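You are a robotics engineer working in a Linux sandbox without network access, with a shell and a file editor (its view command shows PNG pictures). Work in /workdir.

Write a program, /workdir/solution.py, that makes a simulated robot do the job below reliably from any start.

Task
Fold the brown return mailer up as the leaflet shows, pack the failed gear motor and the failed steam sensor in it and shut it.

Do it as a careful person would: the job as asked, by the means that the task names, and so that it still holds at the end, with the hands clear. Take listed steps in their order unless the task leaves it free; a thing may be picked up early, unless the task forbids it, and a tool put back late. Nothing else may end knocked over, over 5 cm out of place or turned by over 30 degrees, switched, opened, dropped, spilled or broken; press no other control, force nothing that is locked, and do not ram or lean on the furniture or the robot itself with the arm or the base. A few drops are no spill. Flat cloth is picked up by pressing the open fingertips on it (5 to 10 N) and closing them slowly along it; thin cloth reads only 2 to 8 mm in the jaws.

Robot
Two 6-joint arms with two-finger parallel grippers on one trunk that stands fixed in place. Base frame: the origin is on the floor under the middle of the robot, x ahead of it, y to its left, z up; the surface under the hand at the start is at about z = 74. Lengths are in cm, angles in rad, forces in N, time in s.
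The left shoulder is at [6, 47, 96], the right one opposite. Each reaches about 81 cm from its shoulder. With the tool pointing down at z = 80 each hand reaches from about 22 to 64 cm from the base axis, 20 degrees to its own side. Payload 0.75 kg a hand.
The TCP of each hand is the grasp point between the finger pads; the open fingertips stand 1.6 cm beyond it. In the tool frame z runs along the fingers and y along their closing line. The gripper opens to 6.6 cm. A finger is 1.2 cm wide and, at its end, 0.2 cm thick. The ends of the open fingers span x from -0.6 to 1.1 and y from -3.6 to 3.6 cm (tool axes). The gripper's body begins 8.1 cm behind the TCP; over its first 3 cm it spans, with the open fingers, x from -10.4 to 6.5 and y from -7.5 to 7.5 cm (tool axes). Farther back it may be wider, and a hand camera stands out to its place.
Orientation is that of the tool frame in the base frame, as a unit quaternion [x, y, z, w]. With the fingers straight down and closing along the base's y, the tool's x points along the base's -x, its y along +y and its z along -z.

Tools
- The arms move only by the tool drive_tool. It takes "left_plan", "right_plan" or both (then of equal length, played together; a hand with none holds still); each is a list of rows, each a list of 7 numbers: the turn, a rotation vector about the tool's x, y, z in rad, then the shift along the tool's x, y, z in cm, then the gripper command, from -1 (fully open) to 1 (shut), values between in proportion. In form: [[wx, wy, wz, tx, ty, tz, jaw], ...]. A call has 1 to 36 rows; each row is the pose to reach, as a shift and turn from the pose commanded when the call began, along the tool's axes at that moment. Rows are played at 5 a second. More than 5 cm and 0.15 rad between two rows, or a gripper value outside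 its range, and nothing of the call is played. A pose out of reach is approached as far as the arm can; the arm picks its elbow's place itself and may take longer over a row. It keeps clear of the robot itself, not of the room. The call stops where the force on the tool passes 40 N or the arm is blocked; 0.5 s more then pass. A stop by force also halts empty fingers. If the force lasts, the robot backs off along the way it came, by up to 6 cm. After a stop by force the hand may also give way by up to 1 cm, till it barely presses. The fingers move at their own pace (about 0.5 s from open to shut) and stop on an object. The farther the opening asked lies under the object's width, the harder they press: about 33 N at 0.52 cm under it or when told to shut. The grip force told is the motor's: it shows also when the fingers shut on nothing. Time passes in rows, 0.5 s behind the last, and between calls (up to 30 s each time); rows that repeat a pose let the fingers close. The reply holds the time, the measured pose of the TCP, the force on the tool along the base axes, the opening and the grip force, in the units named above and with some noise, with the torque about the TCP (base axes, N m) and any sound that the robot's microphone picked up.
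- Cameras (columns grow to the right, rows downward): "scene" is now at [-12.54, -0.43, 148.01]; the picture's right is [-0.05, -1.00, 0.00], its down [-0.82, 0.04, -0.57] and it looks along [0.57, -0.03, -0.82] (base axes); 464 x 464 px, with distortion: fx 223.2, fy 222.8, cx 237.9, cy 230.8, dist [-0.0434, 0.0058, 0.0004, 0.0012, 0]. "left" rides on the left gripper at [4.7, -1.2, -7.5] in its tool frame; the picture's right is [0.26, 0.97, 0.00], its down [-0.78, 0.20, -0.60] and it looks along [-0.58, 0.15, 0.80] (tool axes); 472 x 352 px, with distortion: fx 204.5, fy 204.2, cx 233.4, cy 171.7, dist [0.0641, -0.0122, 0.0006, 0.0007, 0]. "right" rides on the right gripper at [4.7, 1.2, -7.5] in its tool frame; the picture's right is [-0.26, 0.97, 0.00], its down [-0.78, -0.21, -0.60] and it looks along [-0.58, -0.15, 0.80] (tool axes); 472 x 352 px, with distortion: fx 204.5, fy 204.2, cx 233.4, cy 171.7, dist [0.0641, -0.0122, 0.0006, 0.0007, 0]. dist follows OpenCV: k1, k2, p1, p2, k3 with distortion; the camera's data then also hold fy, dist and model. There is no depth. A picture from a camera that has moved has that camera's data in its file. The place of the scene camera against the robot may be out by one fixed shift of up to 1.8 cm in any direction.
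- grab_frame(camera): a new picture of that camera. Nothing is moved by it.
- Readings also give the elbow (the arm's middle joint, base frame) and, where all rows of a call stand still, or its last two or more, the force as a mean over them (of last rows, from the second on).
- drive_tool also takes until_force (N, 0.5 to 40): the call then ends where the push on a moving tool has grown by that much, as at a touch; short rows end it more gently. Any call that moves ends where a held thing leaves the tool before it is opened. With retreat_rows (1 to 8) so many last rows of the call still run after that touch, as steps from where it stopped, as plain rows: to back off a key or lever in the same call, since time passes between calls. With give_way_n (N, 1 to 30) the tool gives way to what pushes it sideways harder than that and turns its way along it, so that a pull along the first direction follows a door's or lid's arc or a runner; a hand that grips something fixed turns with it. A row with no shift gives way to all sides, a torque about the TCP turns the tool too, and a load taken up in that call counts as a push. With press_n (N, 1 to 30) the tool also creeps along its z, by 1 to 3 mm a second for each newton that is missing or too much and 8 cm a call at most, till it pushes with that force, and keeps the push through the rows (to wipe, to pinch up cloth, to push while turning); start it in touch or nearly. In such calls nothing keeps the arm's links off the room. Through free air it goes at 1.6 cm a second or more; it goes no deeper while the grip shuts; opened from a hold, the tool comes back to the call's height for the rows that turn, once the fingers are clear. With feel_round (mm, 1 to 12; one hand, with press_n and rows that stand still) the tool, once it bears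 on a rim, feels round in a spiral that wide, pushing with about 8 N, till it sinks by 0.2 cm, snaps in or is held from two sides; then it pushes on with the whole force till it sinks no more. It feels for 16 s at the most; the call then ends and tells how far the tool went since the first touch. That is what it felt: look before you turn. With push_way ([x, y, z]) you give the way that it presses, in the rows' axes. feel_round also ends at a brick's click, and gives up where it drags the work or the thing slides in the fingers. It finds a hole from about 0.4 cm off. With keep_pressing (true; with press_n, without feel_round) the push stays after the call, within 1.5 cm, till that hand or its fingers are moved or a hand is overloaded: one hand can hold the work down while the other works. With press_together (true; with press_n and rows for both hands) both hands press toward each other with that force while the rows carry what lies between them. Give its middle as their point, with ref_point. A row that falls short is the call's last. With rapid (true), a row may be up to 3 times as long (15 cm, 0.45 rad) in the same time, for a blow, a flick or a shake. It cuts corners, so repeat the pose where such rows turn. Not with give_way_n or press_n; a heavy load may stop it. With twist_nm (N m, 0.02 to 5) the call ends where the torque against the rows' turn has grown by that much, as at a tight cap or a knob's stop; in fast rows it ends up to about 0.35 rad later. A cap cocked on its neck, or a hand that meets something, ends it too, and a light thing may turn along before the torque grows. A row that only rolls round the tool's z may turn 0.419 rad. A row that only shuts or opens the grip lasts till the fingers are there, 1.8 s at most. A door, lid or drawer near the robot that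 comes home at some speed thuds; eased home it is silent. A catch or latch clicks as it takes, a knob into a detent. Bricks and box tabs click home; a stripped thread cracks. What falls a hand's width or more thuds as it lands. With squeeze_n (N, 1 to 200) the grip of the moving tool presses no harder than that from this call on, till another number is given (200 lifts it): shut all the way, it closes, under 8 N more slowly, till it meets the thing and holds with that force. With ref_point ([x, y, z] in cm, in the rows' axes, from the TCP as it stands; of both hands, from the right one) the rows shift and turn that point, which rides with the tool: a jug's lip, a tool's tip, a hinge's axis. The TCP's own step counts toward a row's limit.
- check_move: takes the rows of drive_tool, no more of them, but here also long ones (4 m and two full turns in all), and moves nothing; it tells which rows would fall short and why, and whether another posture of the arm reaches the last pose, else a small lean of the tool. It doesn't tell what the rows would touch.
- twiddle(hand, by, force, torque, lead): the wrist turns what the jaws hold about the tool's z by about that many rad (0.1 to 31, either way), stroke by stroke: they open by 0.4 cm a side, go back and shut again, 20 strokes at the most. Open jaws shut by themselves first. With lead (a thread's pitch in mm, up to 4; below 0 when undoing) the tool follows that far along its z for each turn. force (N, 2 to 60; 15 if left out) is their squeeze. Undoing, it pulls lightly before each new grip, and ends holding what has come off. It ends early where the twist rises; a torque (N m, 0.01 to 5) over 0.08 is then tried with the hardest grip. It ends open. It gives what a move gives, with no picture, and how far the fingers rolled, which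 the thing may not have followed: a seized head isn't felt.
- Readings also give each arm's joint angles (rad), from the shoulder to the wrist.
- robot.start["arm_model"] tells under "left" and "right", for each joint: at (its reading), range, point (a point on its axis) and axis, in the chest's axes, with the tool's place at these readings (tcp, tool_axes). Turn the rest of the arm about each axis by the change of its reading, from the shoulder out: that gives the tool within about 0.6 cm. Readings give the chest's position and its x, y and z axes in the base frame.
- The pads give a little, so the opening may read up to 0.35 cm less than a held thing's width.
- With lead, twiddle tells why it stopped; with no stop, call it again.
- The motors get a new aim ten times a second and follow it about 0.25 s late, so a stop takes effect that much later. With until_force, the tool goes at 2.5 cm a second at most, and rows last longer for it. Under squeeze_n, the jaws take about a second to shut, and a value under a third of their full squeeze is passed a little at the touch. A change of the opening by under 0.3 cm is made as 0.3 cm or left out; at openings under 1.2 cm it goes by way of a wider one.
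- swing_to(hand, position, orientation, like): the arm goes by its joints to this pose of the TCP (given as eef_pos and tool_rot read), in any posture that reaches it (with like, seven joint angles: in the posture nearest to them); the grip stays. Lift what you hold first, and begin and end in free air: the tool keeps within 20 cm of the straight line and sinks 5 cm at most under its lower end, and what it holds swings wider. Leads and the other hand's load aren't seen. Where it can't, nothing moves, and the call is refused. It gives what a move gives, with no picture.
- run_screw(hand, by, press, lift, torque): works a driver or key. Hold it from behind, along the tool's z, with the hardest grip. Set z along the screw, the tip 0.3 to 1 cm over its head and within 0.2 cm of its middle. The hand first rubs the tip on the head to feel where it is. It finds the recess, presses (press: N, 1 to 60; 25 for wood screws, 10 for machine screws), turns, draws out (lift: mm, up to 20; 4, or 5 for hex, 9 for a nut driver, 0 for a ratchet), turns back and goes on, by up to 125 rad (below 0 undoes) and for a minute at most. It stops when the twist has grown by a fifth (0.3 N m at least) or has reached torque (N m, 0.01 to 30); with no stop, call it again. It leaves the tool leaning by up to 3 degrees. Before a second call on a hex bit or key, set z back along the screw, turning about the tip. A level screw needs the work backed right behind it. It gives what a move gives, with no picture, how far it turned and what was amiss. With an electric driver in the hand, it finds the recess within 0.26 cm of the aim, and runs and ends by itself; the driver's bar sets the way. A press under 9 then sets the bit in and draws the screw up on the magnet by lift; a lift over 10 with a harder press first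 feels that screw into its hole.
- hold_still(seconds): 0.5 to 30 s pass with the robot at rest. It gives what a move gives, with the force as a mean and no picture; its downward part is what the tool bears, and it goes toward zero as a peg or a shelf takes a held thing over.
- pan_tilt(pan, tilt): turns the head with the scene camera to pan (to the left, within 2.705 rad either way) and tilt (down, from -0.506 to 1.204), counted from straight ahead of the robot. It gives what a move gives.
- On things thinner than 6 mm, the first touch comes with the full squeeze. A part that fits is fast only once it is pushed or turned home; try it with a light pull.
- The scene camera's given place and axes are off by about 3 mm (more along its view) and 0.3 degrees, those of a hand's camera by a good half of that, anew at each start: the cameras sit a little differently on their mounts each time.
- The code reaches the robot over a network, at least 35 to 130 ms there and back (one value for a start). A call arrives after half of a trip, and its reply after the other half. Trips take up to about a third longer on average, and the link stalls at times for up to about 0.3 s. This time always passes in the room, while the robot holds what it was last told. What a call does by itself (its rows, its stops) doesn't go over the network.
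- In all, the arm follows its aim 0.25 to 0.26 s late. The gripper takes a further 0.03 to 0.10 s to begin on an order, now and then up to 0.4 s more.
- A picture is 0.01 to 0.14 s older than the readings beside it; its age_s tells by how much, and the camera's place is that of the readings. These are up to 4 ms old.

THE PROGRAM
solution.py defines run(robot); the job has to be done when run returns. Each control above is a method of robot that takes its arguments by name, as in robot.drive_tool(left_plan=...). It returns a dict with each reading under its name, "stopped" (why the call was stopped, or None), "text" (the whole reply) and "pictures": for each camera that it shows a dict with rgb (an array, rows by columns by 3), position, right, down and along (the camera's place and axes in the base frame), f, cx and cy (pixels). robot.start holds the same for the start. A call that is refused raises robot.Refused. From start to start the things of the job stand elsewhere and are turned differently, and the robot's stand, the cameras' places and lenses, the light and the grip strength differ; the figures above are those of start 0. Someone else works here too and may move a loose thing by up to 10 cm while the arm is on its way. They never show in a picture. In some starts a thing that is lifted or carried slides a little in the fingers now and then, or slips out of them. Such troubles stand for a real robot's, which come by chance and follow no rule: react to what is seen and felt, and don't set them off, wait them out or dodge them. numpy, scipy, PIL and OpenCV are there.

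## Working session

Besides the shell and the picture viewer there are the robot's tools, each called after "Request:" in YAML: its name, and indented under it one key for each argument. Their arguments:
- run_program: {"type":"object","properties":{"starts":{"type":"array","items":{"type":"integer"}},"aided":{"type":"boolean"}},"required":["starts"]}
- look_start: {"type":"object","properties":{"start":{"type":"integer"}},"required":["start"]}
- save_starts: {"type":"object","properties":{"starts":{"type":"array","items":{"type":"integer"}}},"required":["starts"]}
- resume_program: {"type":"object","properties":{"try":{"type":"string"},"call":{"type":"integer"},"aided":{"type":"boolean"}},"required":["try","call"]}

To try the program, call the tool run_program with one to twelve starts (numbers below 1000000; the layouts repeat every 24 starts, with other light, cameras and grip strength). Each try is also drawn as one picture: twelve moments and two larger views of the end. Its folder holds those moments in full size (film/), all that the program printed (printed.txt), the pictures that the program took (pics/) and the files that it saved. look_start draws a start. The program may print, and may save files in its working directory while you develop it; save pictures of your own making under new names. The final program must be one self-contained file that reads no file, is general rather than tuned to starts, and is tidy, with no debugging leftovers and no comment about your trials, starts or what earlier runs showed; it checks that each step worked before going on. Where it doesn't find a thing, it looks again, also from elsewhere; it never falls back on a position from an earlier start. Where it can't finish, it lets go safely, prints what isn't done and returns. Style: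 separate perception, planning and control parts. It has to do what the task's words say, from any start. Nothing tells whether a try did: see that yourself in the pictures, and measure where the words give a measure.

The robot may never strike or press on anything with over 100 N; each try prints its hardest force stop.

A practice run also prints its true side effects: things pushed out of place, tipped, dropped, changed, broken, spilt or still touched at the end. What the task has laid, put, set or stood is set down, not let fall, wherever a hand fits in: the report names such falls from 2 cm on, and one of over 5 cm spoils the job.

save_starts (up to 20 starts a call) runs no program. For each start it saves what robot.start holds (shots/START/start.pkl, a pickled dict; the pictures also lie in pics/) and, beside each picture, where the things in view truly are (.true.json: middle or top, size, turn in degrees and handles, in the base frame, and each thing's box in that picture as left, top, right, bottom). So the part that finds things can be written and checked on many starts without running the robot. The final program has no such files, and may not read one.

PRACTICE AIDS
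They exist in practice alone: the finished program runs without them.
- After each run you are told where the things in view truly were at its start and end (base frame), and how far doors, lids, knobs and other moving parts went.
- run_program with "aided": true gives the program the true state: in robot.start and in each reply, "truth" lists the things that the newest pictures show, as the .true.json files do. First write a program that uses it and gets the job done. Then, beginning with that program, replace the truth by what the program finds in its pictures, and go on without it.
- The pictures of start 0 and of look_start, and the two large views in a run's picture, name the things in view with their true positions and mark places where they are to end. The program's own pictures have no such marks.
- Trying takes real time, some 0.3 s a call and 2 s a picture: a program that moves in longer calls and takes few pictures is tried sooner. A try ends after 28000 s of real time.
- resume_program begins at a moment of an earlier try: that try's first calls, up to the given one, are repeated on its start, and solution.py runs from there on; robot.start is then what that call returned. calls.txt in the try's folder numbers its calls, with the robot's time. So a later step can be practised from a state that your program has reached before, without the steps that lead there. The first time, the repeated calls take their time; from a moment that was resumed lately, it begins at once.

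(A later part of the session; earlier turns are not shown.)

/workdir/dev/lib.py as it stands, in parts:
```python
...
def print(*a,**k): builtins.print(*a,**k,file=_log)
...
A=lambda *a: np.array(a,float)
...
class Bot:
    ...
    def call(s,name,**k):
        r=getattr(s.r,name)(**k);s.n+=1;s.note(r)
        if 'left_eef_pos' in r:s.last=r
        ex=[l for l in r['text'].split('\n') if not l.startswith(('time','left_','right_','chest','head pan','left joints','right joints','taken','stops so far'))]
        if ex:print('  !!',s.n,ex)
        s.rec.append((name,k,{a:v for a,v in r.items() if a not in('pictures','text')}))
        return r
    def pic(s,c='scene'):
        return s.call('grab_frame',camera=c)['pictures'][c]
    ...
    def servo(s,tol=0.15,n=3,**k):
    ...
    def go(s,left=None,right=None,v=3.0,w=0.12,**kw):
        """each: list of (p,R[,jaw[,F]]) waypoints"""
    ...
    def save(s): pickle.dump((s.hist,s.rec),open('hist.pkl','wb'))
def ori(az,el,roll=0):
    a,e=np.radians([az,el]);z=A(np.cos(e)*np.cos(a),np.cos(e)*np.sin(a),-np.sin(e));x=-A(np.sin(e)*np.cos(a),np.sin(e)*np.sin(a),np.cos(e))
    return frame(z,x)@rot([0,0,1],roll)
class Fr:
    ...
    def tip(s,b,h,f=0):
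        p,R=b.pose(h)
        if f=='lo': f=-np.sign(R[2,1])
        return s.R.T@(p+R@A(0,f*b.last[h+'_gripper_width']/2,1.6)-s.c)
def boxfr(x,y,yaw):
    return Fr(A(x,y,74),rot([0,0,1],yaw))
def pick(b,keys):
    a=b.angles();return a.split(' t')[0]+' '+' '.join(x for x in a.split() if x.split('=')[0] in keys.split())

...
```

Request:
run_program:
  starts: [23]
  aided: true

```text
start 23: the program ran to its end; ended at 38 s after 29 calls; force stops 0; side effects: wr box right inner is still touched; picture: runs/023_start23/film.png
truly, at the start (base frame, cm): brown return mailer middle [35.1, -1.9, 74.1], turned -82.0 degrees; failed gear motor middle [39.5, 29.3, 74.9], turned -104.0 degrees; brown return mailer inside top [35.5, -1.9, 74.3], turned -82.0 degrees; failed steam sensor middle [30.6, -28.9, 74.9], turned -89.0 degrees; brown return mailer right inner wall middle [37.6, -19.4, 74.1], turned to -0.0 degrees (shut 90.0, open 0.0); brown return mailer right wall top middle [37.2, -16.2, 74.1], turned to -0.0 degrees (shut 90.0, open 0.0); brown return mailer right outer wall middle [36.7, -13.0, 74.1], turned to -0.0 degrees (shut 90.0, open 0.0); brown return mailer right front ear middle [29.0, -13.0, 74.1], turned to -0.0 degrees (shut 90.0, open 0.0); brown return mailer right back ear middle [44.1, -10.8, 74.1], turned to 0.0 degrees (shut 90.0, open 0.0); brown return mailer left inner wall middle [32.6, 15.5, 74.1], turned to -0.0 degrees (shut 90.0, open 0.0); brown return mailer left wall top middle [33.0, 12.4, 74.1], turned to -0.0 degrees (shut 90.0, open 0.0); brown return mailer left outer wall middle [33.5, 9.2, 74.1], turned to -0.0 degrees (shut 90.0, open 0.0); brown return mailer left front ear middle [26.1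, 7.0, 74.1], turned to -0.0 degrees (shut 90.0, open 0.0); brown return mailer left back ear middle [41.2, 9.2, 74.1], turned to 0.0 degrees (shut 90.0, open 0.0); brown return mailer right lid wing middle [51.7, -8.9, 74.1], turned to 0.0 degrees (shut 90.0, open 0.0); brown return mailer front wall middle [27.4, -3.0, 74.1], turned to 0.0 degrees (shut 90.0, open 0.0)
truly, at the end (base frame, cm): brown return mailer middle [39.6, -0.9, 79.2], turned -88.0 degrees; failed gear motor middle [39.5, 29.3, 74.9], turned -104.0 degrees; brown return mailer inside top [40.0, -0.9, 79.3], turned -88.0 degrees; failed steam sensor middle [30.6, -28.9, 74.9], turned -89.0 degrees; brown return mailer right inner wall middle [40.2, -17.0, 86.0], turned to 15.8 degrees (shut 90.0, open 0.0); brown return mailer right wall top middle [40.1, -14.6, 84.0], turned to 3.6 degrees (shut 90.0, open 0.0); brown return mailer left front ear middle [31.5, 8.4, 76.1], turned to 0.6 degrees (shut 90.0, open 0.0); brown return mailer left outer wall middle [39.1, 9.9, 76.0], turned to 3.6 degrees (shut 90.0, open 0.0); brown return mailer right outer wall middle [40.0, -11.6, 82.7], turned to 4.9 degrees (shut 90.0, open 0.0); brown return mailer front wall middle [31.8, -1.3, 79.0], turned to 1.3 degrees (shut 90.0, open 0.0); brown return mailer left wall top middle [39.0, 13.0, 75.3], turned to 1.9 degrees (shut 90.0, open 0.0); brown return mailer right back ear middle [47.6, -10.2, 82.4], turned to -0.0 degrees (shut 90.0, open 0.0); brown return mailer left inner wall middle [38.8, 16.1, 74.7], turned to 1.6 degrees (shut 90.0, open 0.0); brown return mailer right front ear middle [32.3, -11.0, 82.0], turned to 0.0 degrees (shut 90.0, open 0.0); brown return mailer left back ear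 middle [46.8, 9.1, 76.4], turned to 0.2 degrees (shut 90.0, open 0.0); brown return mailer back wall middle [47.4, -0.6, 79.4], turned to -0.6 degrees (shut 90.0, open 0.0)
truly, parts that move: brown return mailer right inner wall turns from 90 (shut) to 0 (open) degrees: -0 at the start, -0 to 25.1 on the way, 15.8 at the end; brown return mailer right wall top turns from 90 (shut) to 0 (open) degrees: -0 at the start, -1.6 to 8.9 on the way, 3.6 at the end; brown return mailer right outer wall turns from 90 (shut) to 0 (open) degrees: -0 at the start, -0 to 7.2 on the way, 4.9 at the end; brown return mailer right front ear turns from 90 (shut) to 0 (open) degrees: -0 at the start, -0 to -0 on the way, 0 at the end; brown return mailer right back ear turns from 90 (shut) to 0 (open) degrees: 0 at the start, 0 to 0 on the way, -0 at the end; brown return mailer left inner wall turns from 90 (shut) to 0 (open) degrees: -0 at the start, -0 to 1.6 on the way, 1.6 at the end; brown return mailer left wall top turns from 90 (shut) to 0 (open) degrees: -0 at the start, -0 to 1.9 on the way, 1.9 at the end; brown return mailer left outer wall turns from 90 (shut) to 0 (open) degrees: -0 at the start, -0 to 3.7 on the way, 3.6 at the end
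```

```bash
cd /workdir; cut -c1-290 runs/023*/log.txt; cd dev; python mont.py 023 3 0.9 '0[1-9]?_'
```

```text
4  9.2 L [-1.51  3.09  1.79] R [21.32  2.55  1.42] [ 0. -3. -1.] 4.29 [35.1, -1.9, 74.1] -82.0 ro=-0.0 rt=-0.0 ri=-0.0
6 touch 14.4 L [-1.81 -2.94  0.4 ] R [21.25  2.8   0.63] [  4. -10.  12.] 4.22 [35.1, -1.9, 74.1] -82.0 ro=0.0 rt=-0.0 ri=-0.0
7 slide 16.6 L [-1.79 -2.92  0.4 ] R [21.2   2.91  0.64] [ 8. -6.  8.] 4.25 [35.1, -2.0, 74.1] -82.0 ro=0.0 rt=-0.0 ri=-0.0
8 push 18.2 L [-1.76 -2.95  0.41] R [21.04  3.02  0.66] [10. -7. 11.] 4.29 [35.1, -2.0, 74.1] -82.0 ro=0.0 rt=-0.0 ri=-0.0
9 lift 23.2 L [-1.7  -2.86  0.42] R [17.21  2.45  5.37] [-1.  1. -4.] 4.29 [35.3, -2.0, 74.1] -81.0 ro=0.3 rt=-1.6 ri=9.8
10 release 24.2 L [-1.69 -2.85  0.43] R [22.06  2.43  4.96] [-1.  6. -5.] 4.29 [35.3, -2.0, 74.1] -81.0 ro=0.3 rt=-1.6 ri=9.8
13 down 26.8 L [-1.67 -2.85  0.43] R [21.98  1.6   0.97] [-0. -2.  2.] 4.29 [35.3, -2.0, 74.1] -81.0 ro=0.3 rt=-1.6 ri=9.8
17 under 30.2 L [-1.64 -2.84  0.43] R [18.11  1.78  1.21] [-0.  0. -5.] 4.29 [35.3, -2.0, 74.1] -81.0 ro=4.6 rt=2.3 ri=13.6
19 pinch 31.7 L [-1.58 -2.83  0.41] R [16.84  1.85  2.83] [-1. -1. -1.] 0.18 [35.3, -2.1, 74.1] -81.0 ro=7.2 rt=8.6 ri=24.9
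21 free 33.0 L [-7.89  2.79  4.29] R [16.76  1.88  2.91] [-0. -0. -0.] 0.18 [35.1, -2.0, 74.2] -80.0 ro=6.9 rt=8.7 ri=25.1
23 dragged 35.2 L [-6.74 -2.15  4.24] R [16.63  1.33  2.93] [ 3. -5.  3.] 0.18 [39.2, -0.2, 74.3] -87.0 ro=7.0 rt=8.8 ri=25.1
24 3 36.0 L [-6.75 -2.16  4.25] R [16.75  1.23  5.72] [-2.  6. -5.] 0.18 [39.3, -0.5, 75.5] -88.0 F=1.3 B=-0.6 lo=3.1 ro=6.7 rt=6.9 ri=21.2
[39.3, -0.5, 75.5] -88.0 t6 F=1.3 B=-0.6 {'': 74.9, 'right inner wall': 79.8, 'right wall top': 77.8, 'left front ear': 74.4, 'right outer wall': 77.0, 'left outer wall': 74.4, 'front wall': 75.5, 'left wall top': 74.3, 'right back ear': 76.6, 'right front ear': 76.6, 'left inner wall': 74
25 6 37.0 L [-6.76 -2.17  4.26] R [16.69  1.25  8.94] [-2.  1. -5.] 0.18 [39.4, -0.7, 77.4] -88.0 F=1.3 B=-0.6 lo=3.7 ro=6.0 rt=5.1 ri=18.2
[39.4, -0.7, 77.4] -88.0 t12 F=1.3 B=-0. {'': 74.9, 'right inner wall': 83.0, 'right wall top': 81.0, 'left front ear': 75.2, 'right outer wall': 80.0, 'left outer wall': 75.2, 'front wall': 77.3, 'left wall top': 74.7, 'right back ear': 79.6, 'right front ear': 79.4, 'left inner wall': 74
26 9 37.8 L [-6.77 -2.17  4.27] R [16.55  1.31 11.94] [-1. -1. -4.] 0.18 [39.6, -0.9, 79.2] -88.0 F=1.3 B=-0.6 lo=3.6 ro=4.9 rt=3.6 ri=15.8
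[39.6, -0.9, 79.2] -88.0 t17 F=1.3 B=-0. {'': 74.9, 'right inner wall': 86.0, 'right wall top': 84.0, 'left front ear': 76.1, 'left outer wall': 76.0, 'right outer wall': 82.7, 'front wall': 79.0, 'left wall top': 75.3, 'right back ear': 82.4, 'left inner wall': 74.7, 'right front ear': 82
93.46456122398376
```

View /workdir/tmp/a.png

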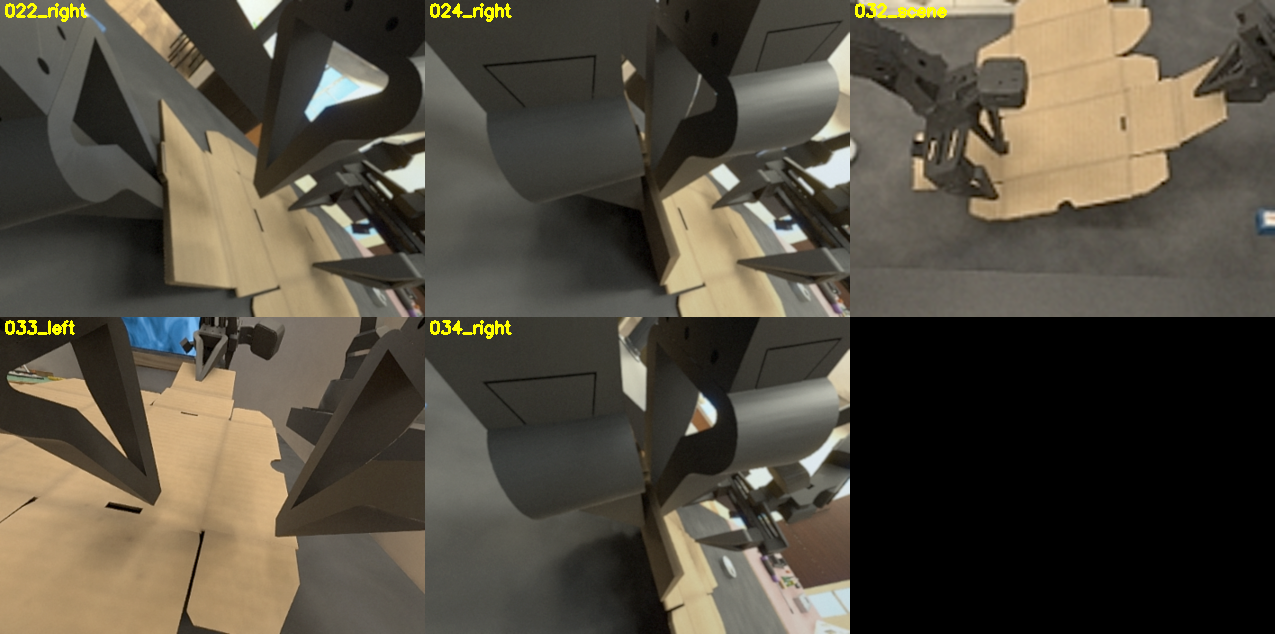

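```bash
cd /workdir; cat > solution.py <<'E'
import sys,time; sys.path.insert(0,'/workdir/dev')
from lib import *
def run(robot):
    b=Bot(robot);F=boxfr(35.3,-2,-81);t0=time.time();DN=A(0,0,-1)
    OL=ori(-10,60);OR=ori(180,40,-90)
    def sh(t,k='ro rt ri'): print(b.n,t,b.last['time'],'R',F.tip(b,'right','lo'),np.round(F.R.T@b.last['right_force']),pick(b,k))
    L=lambda x,z,j=-1:F([x,1,z],OR,j,'lo')
    P=[(18.2,1.5),(18,3),(17.3,4),(16,5),(14.5,5),(13,5),(11.5,5),(10,5.5),(8.5,6)]
    for n in (3,4,5,7,9):
        b.servo(right=[L(*p) for p in P[:n]],n=1);sh(P[n-1])
        b.servo(right=[L(*p) for p in P[:n][::-1]]+[L(21,1.2)],n=0);sh('back')
        b.call('hold_still',seconds=2);sh('2s')
    b.pic();b.call('hold_still',seconds=10);sh('10s')
    print(time.time()-t0);b.save()
E

```

```text
(no output)
```

Request:
resume_program:
  try: "023_start23"
  call: 17
  aided: true

```text
start 23: the program ran to its end; ended at 76 s after 22 calls; force stops 0; side effects: wr box is still touched; wr box right inner is still touched; picture: runs/024_start23/film.png
truly, at the start (base frame, cm): brown return mailer middle [35.1, -1.9, 74.1], turned -82.0 degrees; failed gear motor middle [39.5, 29.3, 74.9], turned -104.0 degrees; brown return mailer inside top [35.5, -1.9, 74.3], turned -82.0 degrees; failed steam sensor middle [30.6, -28.9, 74.9], turned -89.0 degrees; brown return mailer right inner wall middle [37.6, -19.4, 74.1], turned to -0.0 degrees (shut 90.0, open 0.0); brown return mailer right wall top middle [37.2, -16.2, 74.1], turned to -0.0 degrees (shut 90.0, open 0.0); brown return mailer right outer wall middle [36.7, -13.0, 74.1], turned to -0.0 degrees (shut 90.0, open 0.0); brown return mailer right front ear middle [29.0, -13.0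, 74.1], turned to -0.0 degrees (shut 90.0, open 0.0); brown return mailer right back ear middle [44.1, -10.8, 74.1], turned to 0.0 degrees (shut 90.0, open 0.0); brown return mailer left inner wall middle [32.6, 15.5, 74.1], turned to -0.0 degrees (shut 90.0, open 0.0); brown return mailer left wall top middle [33.0, 12.4, 74.1], turned to -0.0 degrees (shut 90.0, open 0.0); brown return mailer left outer wall middle [33.5, 9.2, 74.1], turned to -0.0 degrees (shut 90.0, open 0.0); brown return mailer left front ear middle [26.1, 7.0, 74.1], turned to -0.0 degrees (shut 90.0, open 0.0); brown return mailer left back ear middle [41.2, 9.2, 74.1], turned to 0.0 degrees (shut 90.0, open 0.0); brown return mailer right lid wing middle [51.7, -8.9, 74.1], turned to 0.0 degrees (shut 90.0, open 0.0); brown return mailer front wall middle [27.4, -3.0, 74.1], turned to 0.0 degrees (shut 90.0, open 0.0)
truly, at the end (base frame, cm): brown return mailer middle [35.6, -2.1, 74.1], turned -79.0 degrees; failed gear motor middle [39.5, 29.3, 74.9], turned -104.0 degrees; brown return mailer inside top [36.0, -2.0, 74.3], turned -79.0 degrees; failed steam sensor middle [30.6, -28.9, 74.9], turned -89.0 degrees; brown return mailer right inner wall middle [38.7, -17.5, 79.8], turned to 10.3 degrees (shut 90.0, open 0.0); brown return mailer right wall top middle [38.2, -15.3, 77.6], turned to -0.4 degrees (shut 90.0, open 0.0); brown return mailer back wall middle [43.3, -0.6, 74.2], turned to 0.1 degrees (shut 90.0, open 0.0); brown return mailer right outer wall middle [37.7, -12.6, 75.8], turned to 34.2 degrees (shut 90.0, open 0.0); brown return mailer front wall middle [28.0, -3.6, 74.2], turned to 0.2 degrees (shut 90.0, open 0.0); brown return mailer left outer wall middle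 [33.4, 8.9, 74.2], turned to 0.2 degrees (shut 90.0, open 0.0); brown return mailer left back ear middle [41.2, 9.3, 74.2], turned to 0.1 degrees (shut 90.0, open 0.0); brown return mailer left front ear middle [26.1, 6.3, 74.2], turned to 0.0 degrees (shut 90.0, open 0.0); brown return mailer right front ear middle [30.1, -13.5, 74.2], turned to 0.1 degrees (shut 90.0, open 0.0); brown return mailer left wall top middle [32.8, 12.1, 74.2], turned to -0.0 degrees (shut 90.0, open 0.0); brown return mailer right back ear middle [45.1, -10.5, 74.2], turned to 0.1 degrees (shut 90.0, open 0.0); brown return mailer lid middle [50.8, 0.9, 74.2], turned to -0.0 degrees (shut 90.0, open 0.0)
truly, parts that move: brown return mailer right inner wall turns from 90 (shut) to 0 (open) degrees: -0 at the start, -0 to 20.7 on the way, 10.3 at the end; brown return mailer right wall top turns from 90 (shut) to 0 (open) degrees: -0 at the start, -1.6 to 7.6 on the way, -0.4 at the end; brown return mailer right outer wall turns from 90 (shut) to 0 (open) degrees: -0 at the start, -0 to 91.6 on the way, 34.2 at the end; brown return mailer right front ear turns from 90 (shut) to 0 (open) degrees: -0 at the start, -0 to 0.1 on the way, 0.1 at the end; brown return mailer right back ear turns from 90 (shut) to 0 (open) degrees: 0 at the start, 0 to 0.1 on the way, 0.1 at the end; brown return mailer left inner wall turns from 90 (shut) to 0 (open) degrees: -0 at the start, -0 to -0 on the way, -0 at the end; brown return mailer left wall top turns from 90 (shut) to 0 (open) degrees: -0 at the start, -0 to -0 on the way, -0 at the end; brown return mailer left outer wall turns from 90 (shut) to 0 (open) degrees: -0 at the start, -0 to 0.2 on the way, 0.2 at the end
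```

```bash
cd /workdir; cut -c1-200 runs/024*/log.txt
```

```text
2 (17.3, 4) 32.2 R [17.39  1.31  4.29] [0. 2. 2.] [35.3, -2.0, 74.1] -81.0 ro=14.0 rt=7.3 ri=20.5
3 back 33.6 R [20.63  0.76  1.38] [-1.  1.  1.] [35.3, -2.0, 74.1] -81.0 ro=0.9 rt=1.3 ri=12.5
4 2s 36.2 R [20.66  0.65  1.32] [-0.  1.  2.] [35.3, -2.0, 74.1] -81.0 ro=0.9 rt=1.3 ri=12.5
6 (16, 5) 38.4 R [16.1   1.22  4.98] [ 0.  7. -6.] [35.3, -2.0, 74.1] -81.0 ro=23.5 rt=7.6 ri=20.7
7 back 40.0 R [20.51  0.82  1.49] [-0.  0.  2.] [35.3, -2.1, 74.1] -81.0 ro=7.7 rt=1.3 ri=12.5
8 2s 42.6 R [20.52  0.71  1.44] [-1.  1.  1.] [35.3, -2.1, 74.1] -81.0 ro=7.7 rt=1.3 ri=12.5
10 (14.5, 5) 45.1 R [14.53  1.13  4.97] [ 3. -1. -3.] [35.3, -2.1, 74.1] -81.0 ro=35.1 rt=5.2 ri=16.2
11 back 46.9 R [20.42  0.92  1.53] [-1.  1.  2.] [35.3, -2.1, 74.1] -81.0 ro=13.7 rt=1.3 ri=12.5
12 2s 49.5 R [20.43  0.75  1.43] [-1.  1.  2.] [35.3, -2.1, 74.1] -81.0 ro=13.7 rt=1.3 ri=12.5
14 (11.5, 5) 52.3 R [10.38  0.93  4.87] [ 4. -4.  3.] [35.4, -2.1, 74.1] -80.0 ro=71.2 rt=-0.0 ri=11.8
15 back 54.5 R [20.6   0.61  1.03] [-1.  2.  2.] [35.4, -2.1, 74.1] -80.0 ro=30.7 rt=-0.0 ri=11.6
16 2s 57.1 R [20.62  0.46  0.98] [-1.  1.  2.] [35.4, -2.1, 74.1] -80.0 ro=30.4 rt=-0.0 ri=11.6
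18 (8.5, 6) 60.3 R [8.73 0.79 5.55] [-2.  7. -4.] [35.6, -2.0, 74.1] -79.0 ro=90.7 rt=0.7 ri=11.5
19 back 62.9 R [20.23  0.99  1.54] [-0.  2.  2.] [35.6, -2.0, 74.1] -79.0 ro=34.6 rt=-0.4 ri=10.3
20 2s 65.5 R [20.25  0.85  1.48] [-1.  1.  1.] [35.6, -2.0, 74.1] -79.0 ro=34.4 rt=-0.4 ri=10.3
22 10s 76.2 R [20.26  0.67  1.4 ] [1. 0. 2.] [35.6, -2.1, 74.1] -79.0 ro=34.2 rt=-0.4 ri=10.3
86.89197874069214
```

```bash
cd /workdir; cat > solution.py <<'E'
import sys,time; sys.path.insert(0,'/workdir/dev')
from lib import *
def run(robot):
    b=Bot(robot);F=boxfr(35.6,-2,-79);t0=time.time();DN=A(0,0,-1)
    OR=ori(180,40,-90)
    def sh(t,k='ro rt ri'): print(b.n,t,b.last['time'],'R',F.tip(b,'right','lo'),np.round(F.R.T@b.last['right_force']),pick(b,k))
    L=lambda x,z,j=1:F([x,0,z],OR,j,'lo')
    def arc(a): a=np.radians(a);return L(8.33+4.6*np.cos(a)+0.3*np.sin(a),0.7+4.6*np.sin(a))
    b.servo(right=[L(24,3),L(24,3),L(20,1.5),L(15,1.5)]);sh('')
    def cyc(top,hold=0):
        b.servo(right=[arc(a) for a in range(30,top+1,10)],n=1);sh(top)
        if hold:b.call('hold_still',seconds=hold);sh('held')
        if top==130:b.pic()
        b.servo(right=[arc(a) for a in range(top,29,-10)]+[L(15,1.5)],n=0);sh('back')
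    cyc(80);cyc(80,20);cyc(100);cyc(110);cyc(130);cyc(150)
    b.pic();b.call('hold_still',seconds=10);sh('10s')
    print(time.time()-t0);b.save()
E

```

```text
(no output)
```

Request:
resume_program:
  try: "024_start23"
  call: 37
  aided: true

```text
start 23: the program ran to its end; ended at 137 s after 26 calls; force stops 0; side effects: none; picture: runs/025_start23/film.png
truly, at the start (base frame, cm): brown return mailer middle [35.1, -1.9, 74.1], turned -82.0 degrees; failed gear motor middle [39.5, 29.3, 74.9], turned -104.0 degrees; brown return mailer inside top [35.5, -1.9, 74.3], turned -82.0 degrees; failed steam sensor middle [30.6, -28.9, 74.9], turned -89.0 degrees; brown return mailer right inner wall middle [37.6, -19.4, 74.1], turned to -0.0 degrees (shut 90.0, open 0.0); brown return mailer right wall top middle [37.2, -16.2, 74.1], turned to -0.0 degrees (shut 90.0, open 0.0); brown return mailer right outer wall middle [36.7, -13.0, 74.1], turned to -0.0 degrees (shut 90.0, open 0.0); brown return mailer right front ear middle [29.0, -13.0, 74.1], turned to -0.0 degrees (shut 90.0, open 0.0); brown return mailer right back ear middle [44.1, -10.8, 74.1], turned to 0.0 degrees (shut 90.0, open 0.0); brown return mailer left inner wall middle [32.6, 15.5, 74.1], turned to -0.0 degrees (shut 90.0, open 0.0); brown return mailer left wall top middle [33.0, 12.4, 74.1], turned to -0.0 degrees (shut 90.0, open 0.0); brown return mailer left outer wall middle [33.5, 9.2, 74.1], turned to -0.0 degrees (shut 90.0, open 0.0); brown return mailer left front ear middle [26.1, 7.0, 74.1], turned to -0.0 degrees (shut 90.0, open 0.0); brown return mailer left back ear middle [41.2, 9.2, 74.1], turned to 0.0 degrees (shut 90.0, open 0.0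); brown return mailer right lid wing middle [51.7, -8.9, 74.1], turned to 0.0 degrees (shut 90.0, open 0.0); brown return mailer front wall middle [27.4, -3.0, 74.1], turned to 0.0 degrees (shut 90.0, open 0.0)
truly, at the end (base frame, cm): brown return mailer middle [32.2, 8.3, 74.1], turned -79.0 degrees; failed gear motor middle [39.5, 29.3, 74.9], turned -104.0 degrees; brown return mailer inside top [32.6, 8.4, 74.3], turned -79.0 degrees; failed steam sensor middle [30.6, -28.9, 74.9], turned -89.0 degrees; brown return mailer right outer wall middle [34.4, -2.5, 75.3], turned to 23.6 degrees (shut 90.0, open 0.0); brown return mailer right back ear middle [41.7, -0.1, 74.2], turned to 0.6 degrees (shut 90.0, open 0.0); brown return mailer right wall top middle [35.0, -5.4, 76.6], turned to 1.4 degrees (shut 90.0, open 0.0); brown return mailer right inner wall middle [35.5, -7.9, 78.5], turned to 12.5 degrees (shut 90.0, open 0.0); brown return mailer right front ear middle [26.7, -3.1, 74.2], turned to 0.6 degrees (shut 90.0, open 0.0); brown return mailer back wall middle [39.9, 9.8, 74.1], turned to 0.0 degrees (shut 90.0, open 0.0); brown return mailer front wall middle [24.6, 6.8, 74.2], turned to 0.5 degrees (shut 90.0, open 0.0); brown return mailer lid middle [47.4, 11.3, 74.1], turned to -0.0 degrees (shut 90.0, open 0.0); brown return mailer left back ear middle [37.8, 19.7, 74.2], turned to 0.1 degrees (shut 90.0, open 0.0); brown return mailer left outer wall middle [30.0, 19.3, 74.2], turned to 0.0 degrees (shut 90.0, open 0.0); brown return mailer left front ear middle [22.8, 16.7, 74.2], turned to 0.5 degrees (shut 90.0, open 0.0); brown return mailer tuck flap middle [54.5, 12.7, 74.2], turned to 0.0 degrees (shut 90.0, open 0.0)
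truly, parts that move: brown return mailer right inner wall turns from 90 (shut) to 0 (open) degrees: -0 at the start, -0 to 22.7 on the way, 12.5 at the end; brown return mailer right wall top turns from 90 (shut) to 0 (open) degrees: -0 at the start, -2.8 to 8.4 on the way, 1.4 at the end; brown return mailer right outer wall turns from 90 (shut) to 0 (open) degrees: -0 at the start, -0.1 to 91.6 on the way, 23.6 at the end; brown return mailer right front ear turns from 90 (shut) to 0 (open) degrees: -0 at the start, -0 to 0.7 on the way, 0.6 at the end; brown return mailer right back ear turns from 90 (shut) to 0 (open) degrees: 0 at the start, 0 to 0.6 on the way, 0.6 at the end; brown return mailer left inner wall turns from 90 (shut) to 0 (open) degrees: -0 at the start, -0 to -0 on the way, -0 at the end; brown return mailer left wall top turns from 90 (shut) to 0 (open) degrees: -0 at the start, -0.1 to -0 on the way, -0.1 at the end; brown return mailer left outer wall turns from 90 (shut) to 0 (open) degrees: -0 at the start, -0 to 0.2 on the way, 0 at the end
```

```bash
cd /workdir; tail -n 3 runs/024*/calls.txt; cut -c1-200 runs/025*/log.txt
```

```text
37 65.5 s hold_still
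38 65.6 s grab_frame
39 76.2 s hold_still
  !! 1 ['stopped in row 7 (right hand): the arm was blocked; the commanded pose is now the measured one']
4  70.7 R [14.49 -0.5   1.18] [-1.  4.  0.] [32.4, 3.7, 74.2] -73.0 ro=0.0 rt=-1.3 ri=8.8
6 80 73.3 R [ 9.14 -0.43  5.23] [ 1. -6. -1.] [31.0, 7.7, 74.2] -70.0 ro=12.5 rt=4.3 ri=17.8
  !! 7 ['stopped in row 7 (right hand): the held thing left the tool; the commanded pose is now the measured one']
7 back 75.6 R [15.15  0.28  1.35] [-1.  1.  3.] [32.3, 4.1, 74.2] -71.0 ro=12.5 rt=-0.5 ri=11.0
9 80 78.4 R [9.41 0.11 5.2 ] [-2.  6. -5.] [32.2, 6.2, 74.2] -71.0 ro=26.3 rt=1.2 ri=12.1
10 held 99.0 R [9.33 0.02 5.44] [-0.  2. -3.] [32.2, 6.3, 74.2] -72.0 ro=27.3 rt=1.2 ri=12.1
11 back 101.0 R [14.91 -0.1   1.49] [0. 1. 2.] [32.2, 6.3, 74.1] -72.0 ro=23.6 rt=1.2 ri=12.1
13 100 104.0 R [7.81 0.11 5.22] [ 2. -3.  0.] [32.1, 6.5, 74.2] -72.0 ro=30.1 rt=3.7 ri=15.6
14 back 106.4 R [14.99  0.03  1.76] [-1.  1.  2.] [32.2, 6.5, 74.2] -72.0 ro=23.6 rt=1.4 ri=12.5
16 110 109.7 R [ 7.06 -0.    4.8 ] [ 1.  0. -2.] [32.2, 6.7, 74.2] -72.0 ro=28.3 rt=6.2 ri=19.7
17 back 112.5 R [14.75  0.1   1.58] [-1.  1.  1.] [32.2, 6.7, 74.2] -73.0 ro=23.6 rt=1.4 ri=12.6
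19 130 116.1 R [5.51 0.19 4.29] [ 3. -0.  2.] [32.5, 7.1, 74.2] -76.0 ro=29.6 rt=8.4 ri=22.7
21 back 119.2 R [14.6  -0.58  1.61] [-2.  1.  2.] [32.4, 7.4, 74.1] -77.0 ro=23.6 rt=1.4 ri=12.5
23 150 123.2 R [ 4.68 -0.06  2.65] [-2.  6. -6.] [32.2, 8.3, 74.1] -79.0 ro=32.8 rt=1.7 ri=13.0
24 back 126.6 R [14.69  0.05  1.7 ] [-0.  2.  2.] [32.2, 8.3, 74.1] -79.0 ro=23.6 rt=1.4 ri=12.5
26 10s 137.3 R [14.7  -0.22  1.54] [-0.  1.  2.] [32.2, 8.3, 74.1] -79.0 ro=23.6 rt=1.4 ri=12.5
120.88709568977356
```

```bash
cd /workdir; cat > solution.py <<'E'
import sys,time; sys.path.insert(0,'/workdir/dev')
from lib import *
def run(robot):
    b=Bot(robot);F=boxfr(35.3,-2,-81);t0=time.time();DN=A(0,0,-1)
    OR=ori(180,40,-90)
    def sh(t,k='ro rt ri'): print(b.n,t,b.last['time'],'R',F.tip(b,'right','lo'),np.round(F.R.T@b.last['right_force']),pick(b,k))
    L=lambda x,z,j=1:F([x,0,z],OR,j,'lo')
    def arc(a): a=np.radians(a);return L(8.33+4.6*np.cos(a)+0.3*np.sin(a),0.7+4.6*np.sin(a))
    b.servo(right=[L(20,2.5,-1),L(17.3,4.2,-1),L(15.5,5,-1),L(14.5,5,-1),L(17,3,-1),L(22,1.5,-1),L(26,2,-1),L(26,2),L(26,2),L(26,2),L(21,1.3)],n=0);sh('')
    def cyc(top,hold=0):
        b.servo(right=[L(19,1.5),L(17,3.5)][:2*(top<60)]+[arc(a) for a in range(30,top+1,10)],n=1);sh(top)
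        if hold:b.call('hold_still',seconds=hold);sh('held')
        if top==130:b.pic()
        b.servo(right=[arc(a) for a in range(top,29,-10)]+[L(16,1.5),L(21,1.3)],n=0);sh('back')
    cyc(50);cyc(70);cyc(70,20);cyc(90);cyc(110);cyc(130);cyc(150)
    b.pic();b.call('hold_still',seconds=10);sh('10s')
    print(time.time()-t0);b.save()
E

```

```text
(no output)
```

Request:
resume_program:
  try: "023_start23"
  call: 17
  aided: true

```text
start 23: the program ran to its end; ended at 110 s after 26 calls; force stops 1, the hardest at 50 N; side effects: wr box is still touched; picture: runs/026_start23/film.png
truly, at the start (base frame, cm): brown return mailer middle [35.1, -1.9, 74.1], turned -82.0 degrees; failed gear motor middle [39.5, 29.3, 74.9], turned -104.0 degrees; brown return mailer inside top [35.5, -1.9, 74.3], turned -82.0 degrees; failed steam sensor middle [30.6, -28.9, 74.9], turned -89.0 degrees; brown return mailer right inner wall middle [37.6, -19.4, 74.1], turned to -0.0 degrees (shut 90.0, open 0.0); brown return mailer right wall top middle [37.2, -16.2, 74.1], turned to -0.0 degrees (shut 90.0, open 0.0); brown return mailer right outer wall middle [36.7, -13.0, 74.1], turned to -0.0 degrees (shut 90.0, open 0.0); brown return mailer right front ear middle [29.0, -13.0, 74.1], turned to -0.0 degrees (shut 90.0, open 0.0); brown return mailer right back ear middle [44.1, -10.8, 74.1], turned to 0.0 degrees (shut 90.0, open 0.0); brown return mailer left inner wall middle [32.6, 15.5, 74.1], turned to -0.0 degrees (shut 90.0, open 0.0); brown return mailer left wall top middle [33.0, 12.4, 74.1], turned to -0.0 degrees (shut 90.0, open 0.0); brown return mailer left outer wall middle [33.5, 9.2, 74.1], turned to -0.0 degrees (shut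 90.0, open 0.0); brown return mailer left front ear middle [26.1, 7.0, 74.1], turned to -0.0 degrees (shut 90.0, open 0.0); brown return mailer left back ear middle [41.2, 9.2, 74.1], turned to 0.0 degrees (shut 90.0, open 0.0); brown return mailer right lid wing middle [51.7, -8.9, 74.1], turned to 0.0 degrees (shut 90.0, open 0.0); brown return mailer front wall middle [27.4, -3.0, 74.1], turned to 0.0 degrees (shut 90.0, open 0.0)
truly, at the end (base frame, cm): brown return mailer middle [35.6, -1.9, 74.2], turned -80.0 degrees; failed gear motor middle [39.5, 29.3, 74.9], turned -104.0 degrees; brown return mailer inside top [36.0, -1.9, 74.3], turned -80.0 degrees; failed steam sensor middle [30.6, -28.9, 74.9], turned -89.0 degrees; brown return mailer back wall middle [43.3, -0.5, 74.1], turned to -0.0 degrees (shut 90.0, open 0.0); brown return mailer front wall middle [28.0, -3.3, 74.2], turned to 0.0 degrees (shut 90.0, open 0.0); brown return mailer left outer wall middle [33.6, 9.1, 74.2], turned to 0.4 degrees (shut 90.0, open 0.0); brown return mailer right outer wall middle [37.2, -10.7, 77.0], turned to 77.7 degrees (shut 90.0, open 0.0); brown return mailer left back ear middle [41.4, 9.4, 74.2], turned to 0.0 degrees (shut 90.0, open 0.0); brown return mailer left front ear middle [26.3, 6.7, 74.2], turned to 0.3 degrees (shut 90.0, open 0.0); brown return mailer right wall top middle [37.3, -11.4, 80.2], turned to 0.9 degrees (shut 90.0, open 0.0); brown return mailer left wall top middle [33.0, 12.3, 74.2], turned to -0.0 degrees (shut 90.0, open 0.0); brown return mailer right front ear middle [29.9, -13.3, 74.2], turned to 0.3 degrees (shut 90.0, open 0.0); brown return mailer right inner wall middle [37.4, -11.5, 83.3], turned to 12.0 degrees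 (shut 90.0, open 0.0); brown return mailer right back ear middle [45.0, -10.5, 74.2], turned to 0.6 degrees (shut 90.0, open 0.0); brown return mailer lid middle [50.8, 0.8, 74.2], turned to 0.1 degrees (shut 90.0, open 0.0)
truly, parts that move: brown return mailer right inner wall turns from 90 (shut) to 0 (open) degrees: -0 at the start, -0 to 13.6 on the way, 12 at the end; brown return mailer right wall top turns from 90 (shut) to 0 (open) degrees: -0 at the start, -0 to 3.4 on the way, 0.9 at the end; brown return mailer right outer wall turns from 90 (shut) to 0 (open) degrees: -0 at the start, -0 to 142.6 on the way, 77.7 at the end; brown return mailer right front ear turns from 90 (shut) to 0 (open) degrees: -0 at the start, -0 to 0.3 on the way, 0.3 at the end; brown return mailer right back ear turns from 90 (shut) to 0 (open) degrees: 0 at the start, 0 to 0.6 on the way, 0.6 at the end; brown return mailer left inner wall turns from 90 (shut) to 0 (open) degrees: -0 at the start, -0 to -0 on the way, -0 at the end; brown return mailer left wall top turns from 90 (shut) to 0 (open) degrees: -0 at the start, -0 to -0 on the way, -0 at the end; brown return mailer left outer wall turns from 90 (shut) to 0 (open) degrees: -0 at the start, -0 to 0.4 on the way, 0.4 at the end
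```

```bash
cd /workdir; cut -c1-200 runs/026*/log.txt
```

```text
1  34.2 R [20.77  0.55  1.99] [ 1. -4.  3.] [35.3, -2.0, 74.1] -81.0 ro=8.4 rt=1.2 ri=12.4
3 50 36.8 R [11.59  0.21  4.35] [ 2.  1. -5.] [35.3, -2.0, 74.1] -81.0 ro=57.1 rt=2.6 ri=12.1
4 back 38.9 R [20.22 -0.28  1.43] [-0.  3. -0.] [35.3, -2.1, 74.1] -81.0 ro=25.2 rt=1.3 ri=12.5
6 70 41.7 R [10.21  0.14  4.97] [-0.  3. -5.] [35.3, -2.1, 74.1] -81.0 ro=75.0 rt=1.1 ri=12.5
7 back 44.1 R [20.33 -0.01  1.73] [ 1.  3. -2.] [35.3, -2.1, 74.1] -81.0 ro=34.4 rt=1.1 ri=12.2
9 70 47.1 R [10.2   0.05  5.06] [ 3.  2. -6.] [35.3, -2.1, 74.1] -81.0 ro=75.3 rt=1.3 ri=12.4
10 held 67.7 R [10.04  0.36  5.51] [ 2.  1. -3.] [35.4, -2.2, 74.1] -81.0 ro=79.5 rt=1.2 ri=12.4
11 back 70.1 R [20.72 -0.34  0.97] [-1.  3. -2.] [35.4, -2.2, 74.1] -81.0 ro=44.1 rt=1.0 ri=12.2
13 90 73.3 R [ 8.56 -0.01  5.36] [ 2. -4.  0.] [35.4, -2.2, 74.1] -81.0 ro=96.7 rt=1.1 ri=12.2
14 back 76.1 R [20.53 -0.03  1.56] [ 0.  3. -1.] [35.4, -2.2, 74.1] -81.0 ro=48.6 rt=1.1 ri=12.2
16 110 79.7 R [7.28 0.13 4.82] [ 1.  1. -2.] [35.4, -2.2, 74.1] -81.0 ro=114.0 rt=1.1 ri=12.2
17 back 83.0 R [20.32 -0.12  1.59] [-1.  3. -2.] [35.4, -2.2, 74.1] -81.0 ro=57.5 rt=1.0 ri=12.1
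19 130 87.0 R [5.76 0.14 4.07] [ 4. -3.  1.] [35.4, -2.3, 74.1] -81.0 ro=135.0 rt=1.0 ri=12.1
21 back 90.7 R [20.41 -0.22  1.51] [-1.  2. -0.] [35.5, -2.3, 74.1] -81.0 ro=70.0 rt=1.0 ri=12.1
  !! 23 ['stopped in row 1 (right hand): the force on the tool passed its limit at 50 N (the readings are from after the stop); the commanded pose is now the measured one']
23 150 95.1 R [5.61 0.19 3.54] [ 4. -4.  7.] [35.5, -2.3, 74.1] -80.0 ro=141.2 rt=1.0 ri=12.1
24 back 99.2 R [20.78 -0.18  1.12] [-1.  3. -2.] [35.6, -1.9, 74.2] -80.0 ro=77.7 rt=0.9 ri=12.0
26 10s 109.8 R [20.76 -0.38  1.12] [ 0.  2. -2.] [35.6, -1.9, 74.2] -80.0 ro=77.7 rt=0.9 ri=12.0
143.65019392967224
```

```bash
cd /workdir; cat runs/026*/calls.txt | tail -n 8; cat > solution.py <<'E'
import sys,time; sys.path.insert(0,'/workdir/dev')
from lib import *
def run(robot):
    b=Bot(robot);F=boxfr(35.5,-2.3,-81);t0=time.time();DN=A(0,0,-1)
    OR=ori(180,40,-90)
    def sh(t,k='ro rt ri'): print(b.n,t,b.last['time'],'R',F.tip(b,'right','lo'),np.round(F.R.T@b.last['right_force']),pick(b,k))
    L=lambda x,z,j=1:F([x,0,z],OR,j,'lo')
    def arc(a): a=np.radians(a);return L(8.33+4.6*np.cos(a)+0.3*np.sin(a),0.7+4.6*np.sin(a))
    b.jaw['right']=1
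    def cyc(top,hold=0):
        b.servo(right=[arc(a) for a in range(60,top+1,15)]+[arc(top)],n=1,tol=0.3);sh(top)
        while hold>0:b.call('hold_still',seconds=min(hold,30));hold-=30;sh('held')
        b.servo(right=[arc(a) for a in range(top,49,-15)]+[L(14,4)],n=0);sh('back')
    for h in (5,10,20,40,80):cyc(128,h)
    b.call('hold_still',seconds=30);sh('30s')
    print(time.time()-t0);b.save()
E

```

```text
36 87.0 s drive_tool
37 87.1 s grab_frame
38 90.7 s drive_tool
39 94.3 s drive_tool
40 95.1 s drive_tool
41 99.2 s drive_tool
42 99.2 s grab_frame
43 109.8 s hold_still
```

Request:
resume_program:
  try: "026_start23"
  call: 38
  aided: true

```text
start 23: the program ran to its end; ended at 305 s after 23 calls; force stops 0; side effects: wr box is still touched; picture: runs/027_start23/film.png
truly, at the start (base frame, cm): brown return mailer middle [35.1, -1.9, 74.1], turned -82.0 degrees; failed gear motor middle [39.5, 29.3, 74.9], turned -104.0 degrees; brown return mailer inside top [35.5, -1.9, 74.3], turned -82.0 degrees; failed steam sensor middle [30.6, -28.9, 74.9], turned -89.0 degrees; brown return mailer right inner wall middle [37.6, -19.4, 74.1], turned to -0.0 degrees (shut 90.0, open 0.0); brown return mailer right wall top middle [37.2, -16.2, 74.1], turned to -0.0 degrees (shut 90.0, open 0.0); brown return mailer right outer wall middle [36.7, -13.0, 74.1], turned to -0.0 degrees (shut 90.0, open 0.0); brown return mailer right front ear middle [29.0, -13.0, 74.1], turned to -0.0 degrees (shut 90.0, open 0.0); brown return mailer right back ear middle [44.1, -10.8, 74.1], turned to 0.0 degrees (shut 90.0, open 0.0); brown return mailer left inner wall middle [32.6, 15.5, 74.1], turned to -0.0 degrees (shut 90.0, open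 0.0); brown return mailer left wall top middle [33.0, 12.4, 74.1], turned to -0.0 degrees (shut 90.0, open 0.0); brown return mailer left outer wall middle [33.5, 9.2, 74.1], turned to -0.0 degrees (shut 90.0, open 0.0); brown return mailer left front ear middle [26.1, 7.0, 74.1], turned to -0.0 degrees (shut 90.0, open 0.0); brown return mailer left back ear middle [41.2, 9.2, 74.1], turned to 0.0 degrees (shut 90.0, open 0.0); brown return mailer right lid wing middle [51.7, -8.9, 74.1], turned to 0.0 degrees (shut 90.0, open 0.0); brown return mailer front wall middle [27.4, -3.0, 74.1], turned to 0.0 degrees (shut 90.0, open 0.0)
truly, at the end (base frame, cm): brown return mailer middle [35.7, -2.6, 74.1], turned -80.0 degrees; failed gear motor middle [39.5, 29.3, 74.9], turned -104.0 degrees; brown return mailer inside top [36.1, -2.6, 74.3], turned -80.0 degrees; failed steam sensor middle [30.6, -28.9, 74.9], turned -89.0 degrees; brown return mailer right wall top middle [37.3, -11.9, 80.2], turned to 0.7 degrees (shut 90.0, open 0.0); brown return mailer right outer wall middle [37.2, -11.3, 77.0], turned to 80.3 degrees (shut 90.0, open 0.0); brown return mailer right inner wall middle [37.3, -11.8, 83.4], turned to 11.8 degrees (shut 90.0, open 0.0); brown return mailer back wall middle [43.4, -1.3, 74.1], turned to -0.0 degrees (shut 90.0, open 0.0); brown return mailer right front ear middle [29.9, -13.9, 74.2], turned to 0.0 degrees (shut 90.0, open 0.0); brown return mailer front wall middle [28.1, -4.0, 74.2], turned to 0.1 degrees (shut 90.0, open 0.0); brown return mailer left outer wall middle [33.7, 8.4, 74.2], turned to 0.1 degrees (shut 90.0, open 0.0); brown return mailer left back ear middle [41.5, 8.7, 74.2], turned to 0.0 degrees (shut 90.0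, open 0.0); brown return mailer right back ear middle [45.0, -11.3, 74.2], turned to -0.0 degrees (shut 90.0, open 0.0); brown return mailer left front ear middle [26.4, 6.0, 74.2], turned to 0.1 degrees (shut 90.0, open 0.0); brown return mailer left wall top middle [33.2, 11.6, 74.2], turned to -0.0 degrees (shut 90.0, open 0.0); brown return mailer lid middle [50.9, 0.1, 74.2], turned to -0.0 degrees (shut 90.0, open 0.0)
truly, parts that move: brown return mailer right inner wall turns from 90 (shut) to 0 (open) degrees: -0 at the start, -0 to 13.6 on the way, 11.8 at the end; brown return mailer right wall top turns from 90 (shut) to 0 (open) degrees: -0 at the start, -0 to 3.4 on the way, 0.7 at the end; brown return mailer right outer wall turns from 90 (shut) to 0 (open) degrees: -0 at the start, -0 to 135.8 on the way, 80.3 at the end; brown return mailer right front ear turns from 90 (shut) to 0 (open) degrees: -0 at the start, -0 to -0 on the way, 0 at the end; brown return mailer right back ear turns from 90 (shut) to 0 (open) degrees: 0 at the start, 0 to 0 on the way, -0 at the end; brown return mailer left inner wall turns from 90 (shut) to 0 (open) degrees: -0 at the start, -0 to -0 on the way, -0 at the end; brown return mailer left wall top turns from 90 (shut) to 0 (open) degrees: -0 at the start, -0 to -0 on the way, -0 at the end; brown return mailer left outer wall turns from 90 (shut) to 0 (open) degrees: -0 at the start, -0 to 0.1 on the way, 0.1 at the end
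```

```bash
cd /workdir; cut -c1-200 runs/027*/log.txt
```

```text
2 128 93.9 R [5.69 0.06 4.21] [ 1. -0.  1.] [35.5, -2.3, 74.1] -81.0 ro=131.6 rt=1.0 ri=12.1
3 held 99.5 R [5.65 0.09 4.23] [ 2. -1.  1.] [35.5, -2.3, 74.1] -80.0 ro=132.0 rt=1.0 ri=12.1
4 back 101.5 R [13.79 -0.22  4.26] [-1.  3. -0.] [35.5, -2.3, 74.1] -80.0 ro=75.5 rt=1.0 ri=12.1
6 128 104.2 R [5.77 0.19 4.25] [ 1. -2.  2.] [35.5, -2.3, 74.1] -80.0 ro=130.8 rt=1.0 ri=12.1
7 held 114.7 R [5.67 0.19 4.34] [ 2. -2.  0.] [35.5, -2.3, 74.1] -80.0 ro=131.5 rt=1.0 ri=12.1
8 back 116.8 R [13.71 -0.32  4.09] [-1.  1.  0.] [35.5, -2.3, 74.1] -80.0 ro=75.6 rt=0.9 ri=12.0
10 128 119.5 R [5.73 0.1  4.39] [ 4. -5.  3.] [35.5, -2.4, 74.1] -80.0 ro=130.6 rt=0.9 ri=12.0
11 held 140.1 R [5.62 0.11 4.39] [ 1. -2.  1.] [35.5, -2.4, 74.1] -80.0 ro=132.1 rt=0.9 ri=12.0
12 back 142.1 R [13.9  -0.02  4.19] [-0.  1.  1.] [35.5, -2.4, 74.1] -80.0 ro=76.2 rt=0.8 ri=11.9
14 128 144.9 R [5.8  0.04 4.24] [ 3. -4.  1.] [35.5, -2.4, 74.1] -80.0 ro=131.6 rt=0.8 ri=11.9
15 held 175.5 R [5.59 0.17 4.4 ] [2. 0. 0.] [35.6, -2.5, 74.1] -80.0 ro=132.8 rt=0.8 ri=11.9
16 held 186.1 R [5.59 0.18 4.41] [1. 0. 1.] [35.6, -2.5, 74.1] -80.0 ro=133.1 rt=0.8 ri=11.9
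17 back 188.1 R [13.96 -0.32  3.96] [-1.  2.  0.] [35.6, -2.5, 74.1] -80.0 ro=77.4 rt=0.8 ri=11.9
18 128 190.1 R [5.94 0.04 4.18] [ 5. -4.  3.] [35.6, -2.5, 74.1] -80.0 ro=131.8 rt=0.8 ri=11.8
19 held 220.7 R [5.76 0.16 4.11] [ 1. -1.  2.] [35.6, -2.5, 74.1] -80.0 ro=134.7 rt=0.8 ri=11.8
20 held 251.3 R [5.75 0.18 4.07] [1. 0. 1.] [35.7, -2.6, 74.1] -80.0 ro=135.5 rt=0.7 ri=11.8
21 held 271.9 R [5.75 0.2  4.06] [ 1.  0. -0.] [35.7, -2.6, 74.1] -80.0 ro=135.8 rt=0.7 ri=11.8
22 back 273.9 R [13.79 -0.14  4.37] [-2.  1.  1.] [35.7, -2.6, 74.1] -80.0 ro=80.3 rt=0.7 ri=11.8
23 30s 304.7 R [13.84 -0.53  4.17] [-0.  0.  1.] [35.7, -2.6, 74.1] -80.0 ro=80.3 rt=0.7 ri=11.8
205.3735020160675
```

```bash
cd /workdir; cat > solution.py <<'E'
import sys,time; sys.path.insert(0,'/workdir/dev')
from lib import *
def run(robot):
    b=Bot(robot);F=boxfr(37,0,-90);S=[]
    P=[((-14,0,16),(0,85,0)),((-12,8,14),(-15,75,0)),((-12,-4,10),(5,80,20)),((-16,2,8),(-15,60,0)),((-12,14,8),(-20,70,-30)),((-20,0,10),(0,55,45)),((-20,0,5),(0,45,90)),((-12,0,8),(0,40,90)),((-10,-6,6),(25,35,90)),
       ((-12,6,8),(-25,45,60)),((-12,4,12),(-20,70,0)),((-11,0,10),(0,85,-45)),((-11,0,8),(0,88,-90)),((-12,10,14),(0,88,-60))]
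    for (x,y,z),(az,el,r) in P:
        b.go(left=F([x,y,z],ori(az,el,r),-1),right=F([-x,y,z],ori(180-az,el,-r),-1))
        b.call('hold_still',seconds=0.5)
        for h in('left','right'):
            c=b.pic(h);S.append((h,c,{k:v for k,v in b.last.items() if k.startswith(h)}))
    pickle.dump((S,robot.start),open('views.pkl','wb'))
E
for s in 23 1 2; do python dev/dry.py $s | grep -v '!!\|^[0-9]'; done
```

```text
Traceback (most recent call last):
  File "/workdir/dev/dry.py", line 31, in <module>
    runpy.run_path('/workdir/solution.py')['run'](f);print('time',f.r['time'])
    ~~~~~~~~~~~~~~~~~~~~~~~~~~~~~~~~~~~~~~~~~~~~~^^^
  File "/workdir/solution.py", line 8, in run
    b.go(left=F([x,y,z],ori(az,el,r),-1),right=F([-x,y,z],ori(180-az,el,-r),-1))
    ~~~~^^^^^^^^^^^^^^^^^^^^^^^^^^^^^^^^^^^^^^^^^^^^^^^^^^^^^^^^^^^^^^^^^^^^^^^^
  File "/workdir/dev/lib.py", line 145, in go
    if e>0.5: raise Exception(f'IK {h} {p} {e} {q}')
              ^^^^^^^^^^^^^^^^^^^^^^^^^^^^^^^^^^^^^^
Exception: IK left [37.   21.01 83.09] 3.3966108709421228 [ 0.41  0.33  2.16  1.15  0.68 -3.05]
Traceback (most recent call last):
  File "/workdir/dev/dry.py", line 31, in <module>
    runpy.run_path('/workdir/solution.py')['run'](f);print('time',f.r['time'])
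    ~~~~~~~~~~~~~~~~~~~~~~~~~~~~~~~~~~~~~~~~~~~~~^^^
  File "/workdir/solution.py", line 8, in run
    b.go(left=F([x,y,z],ori(az,el,r),-1),right=F([-x,y,z],ori(180-az,el,-r),-1))
    ~~~~^^^^^^^^^^^^^^^^^^^^^^^^^^^^^^^^^^^^^^^^^^^^^^^^^^^^^^^^^^^^^^^^^^^^^^^^
  File "/workdir/dev/lib.py", line 145, in go
    if e>0.5: raise Exception(f'IK {h} {p} {e} {q}')
              ^^^^^^^^^^^^^^^^^^^^^^^^^^^^^^^^^^^^^^
Exception: IK left [37.   21.01 83.09] 3.4032598401364886 [ 0.41  0.33  2.16  1.15  0.68 -3.05]
Traceback (most recent call last):
  File "/workdir/dev/dry.py", line 31, in <module>
    runpy.run_path('/workdir/solution.py')['run'](f);print('time',f.r['time'])
    ~~~~~~~~~~~~~~~~~~~~~~~~~~~~~~~~~~~~~~~~~~~~~^^^
  File "/workdir/solution.py", line 8, in run
    b.go(left=F([x,y,z],ori(az,el,r),-1),right=F([-x,y,z],ori(180-az,el,-r),-1))
    ~~~~^^^^^^^^^^^^^^^^^^^^^^^^^^^^^^^^^^^^^^^^^^^^^^^^^^^^^^^^^^^^^^^^^^^^^^^^
  File "/workdir/dev/lib.py", line 145, in go
    if e>0.5: raise Exception(f'IK {h} {p} {e} {q}')
              ^^^^^^^^^^^^^^^^^^^^^^^^^^^^^^^^^^^^^^
Exception: IK left [37.   21.01 83.09] 3.40287243786451 [ 0.41  0.33  2.16  1.15  0.68 -3.05]
```

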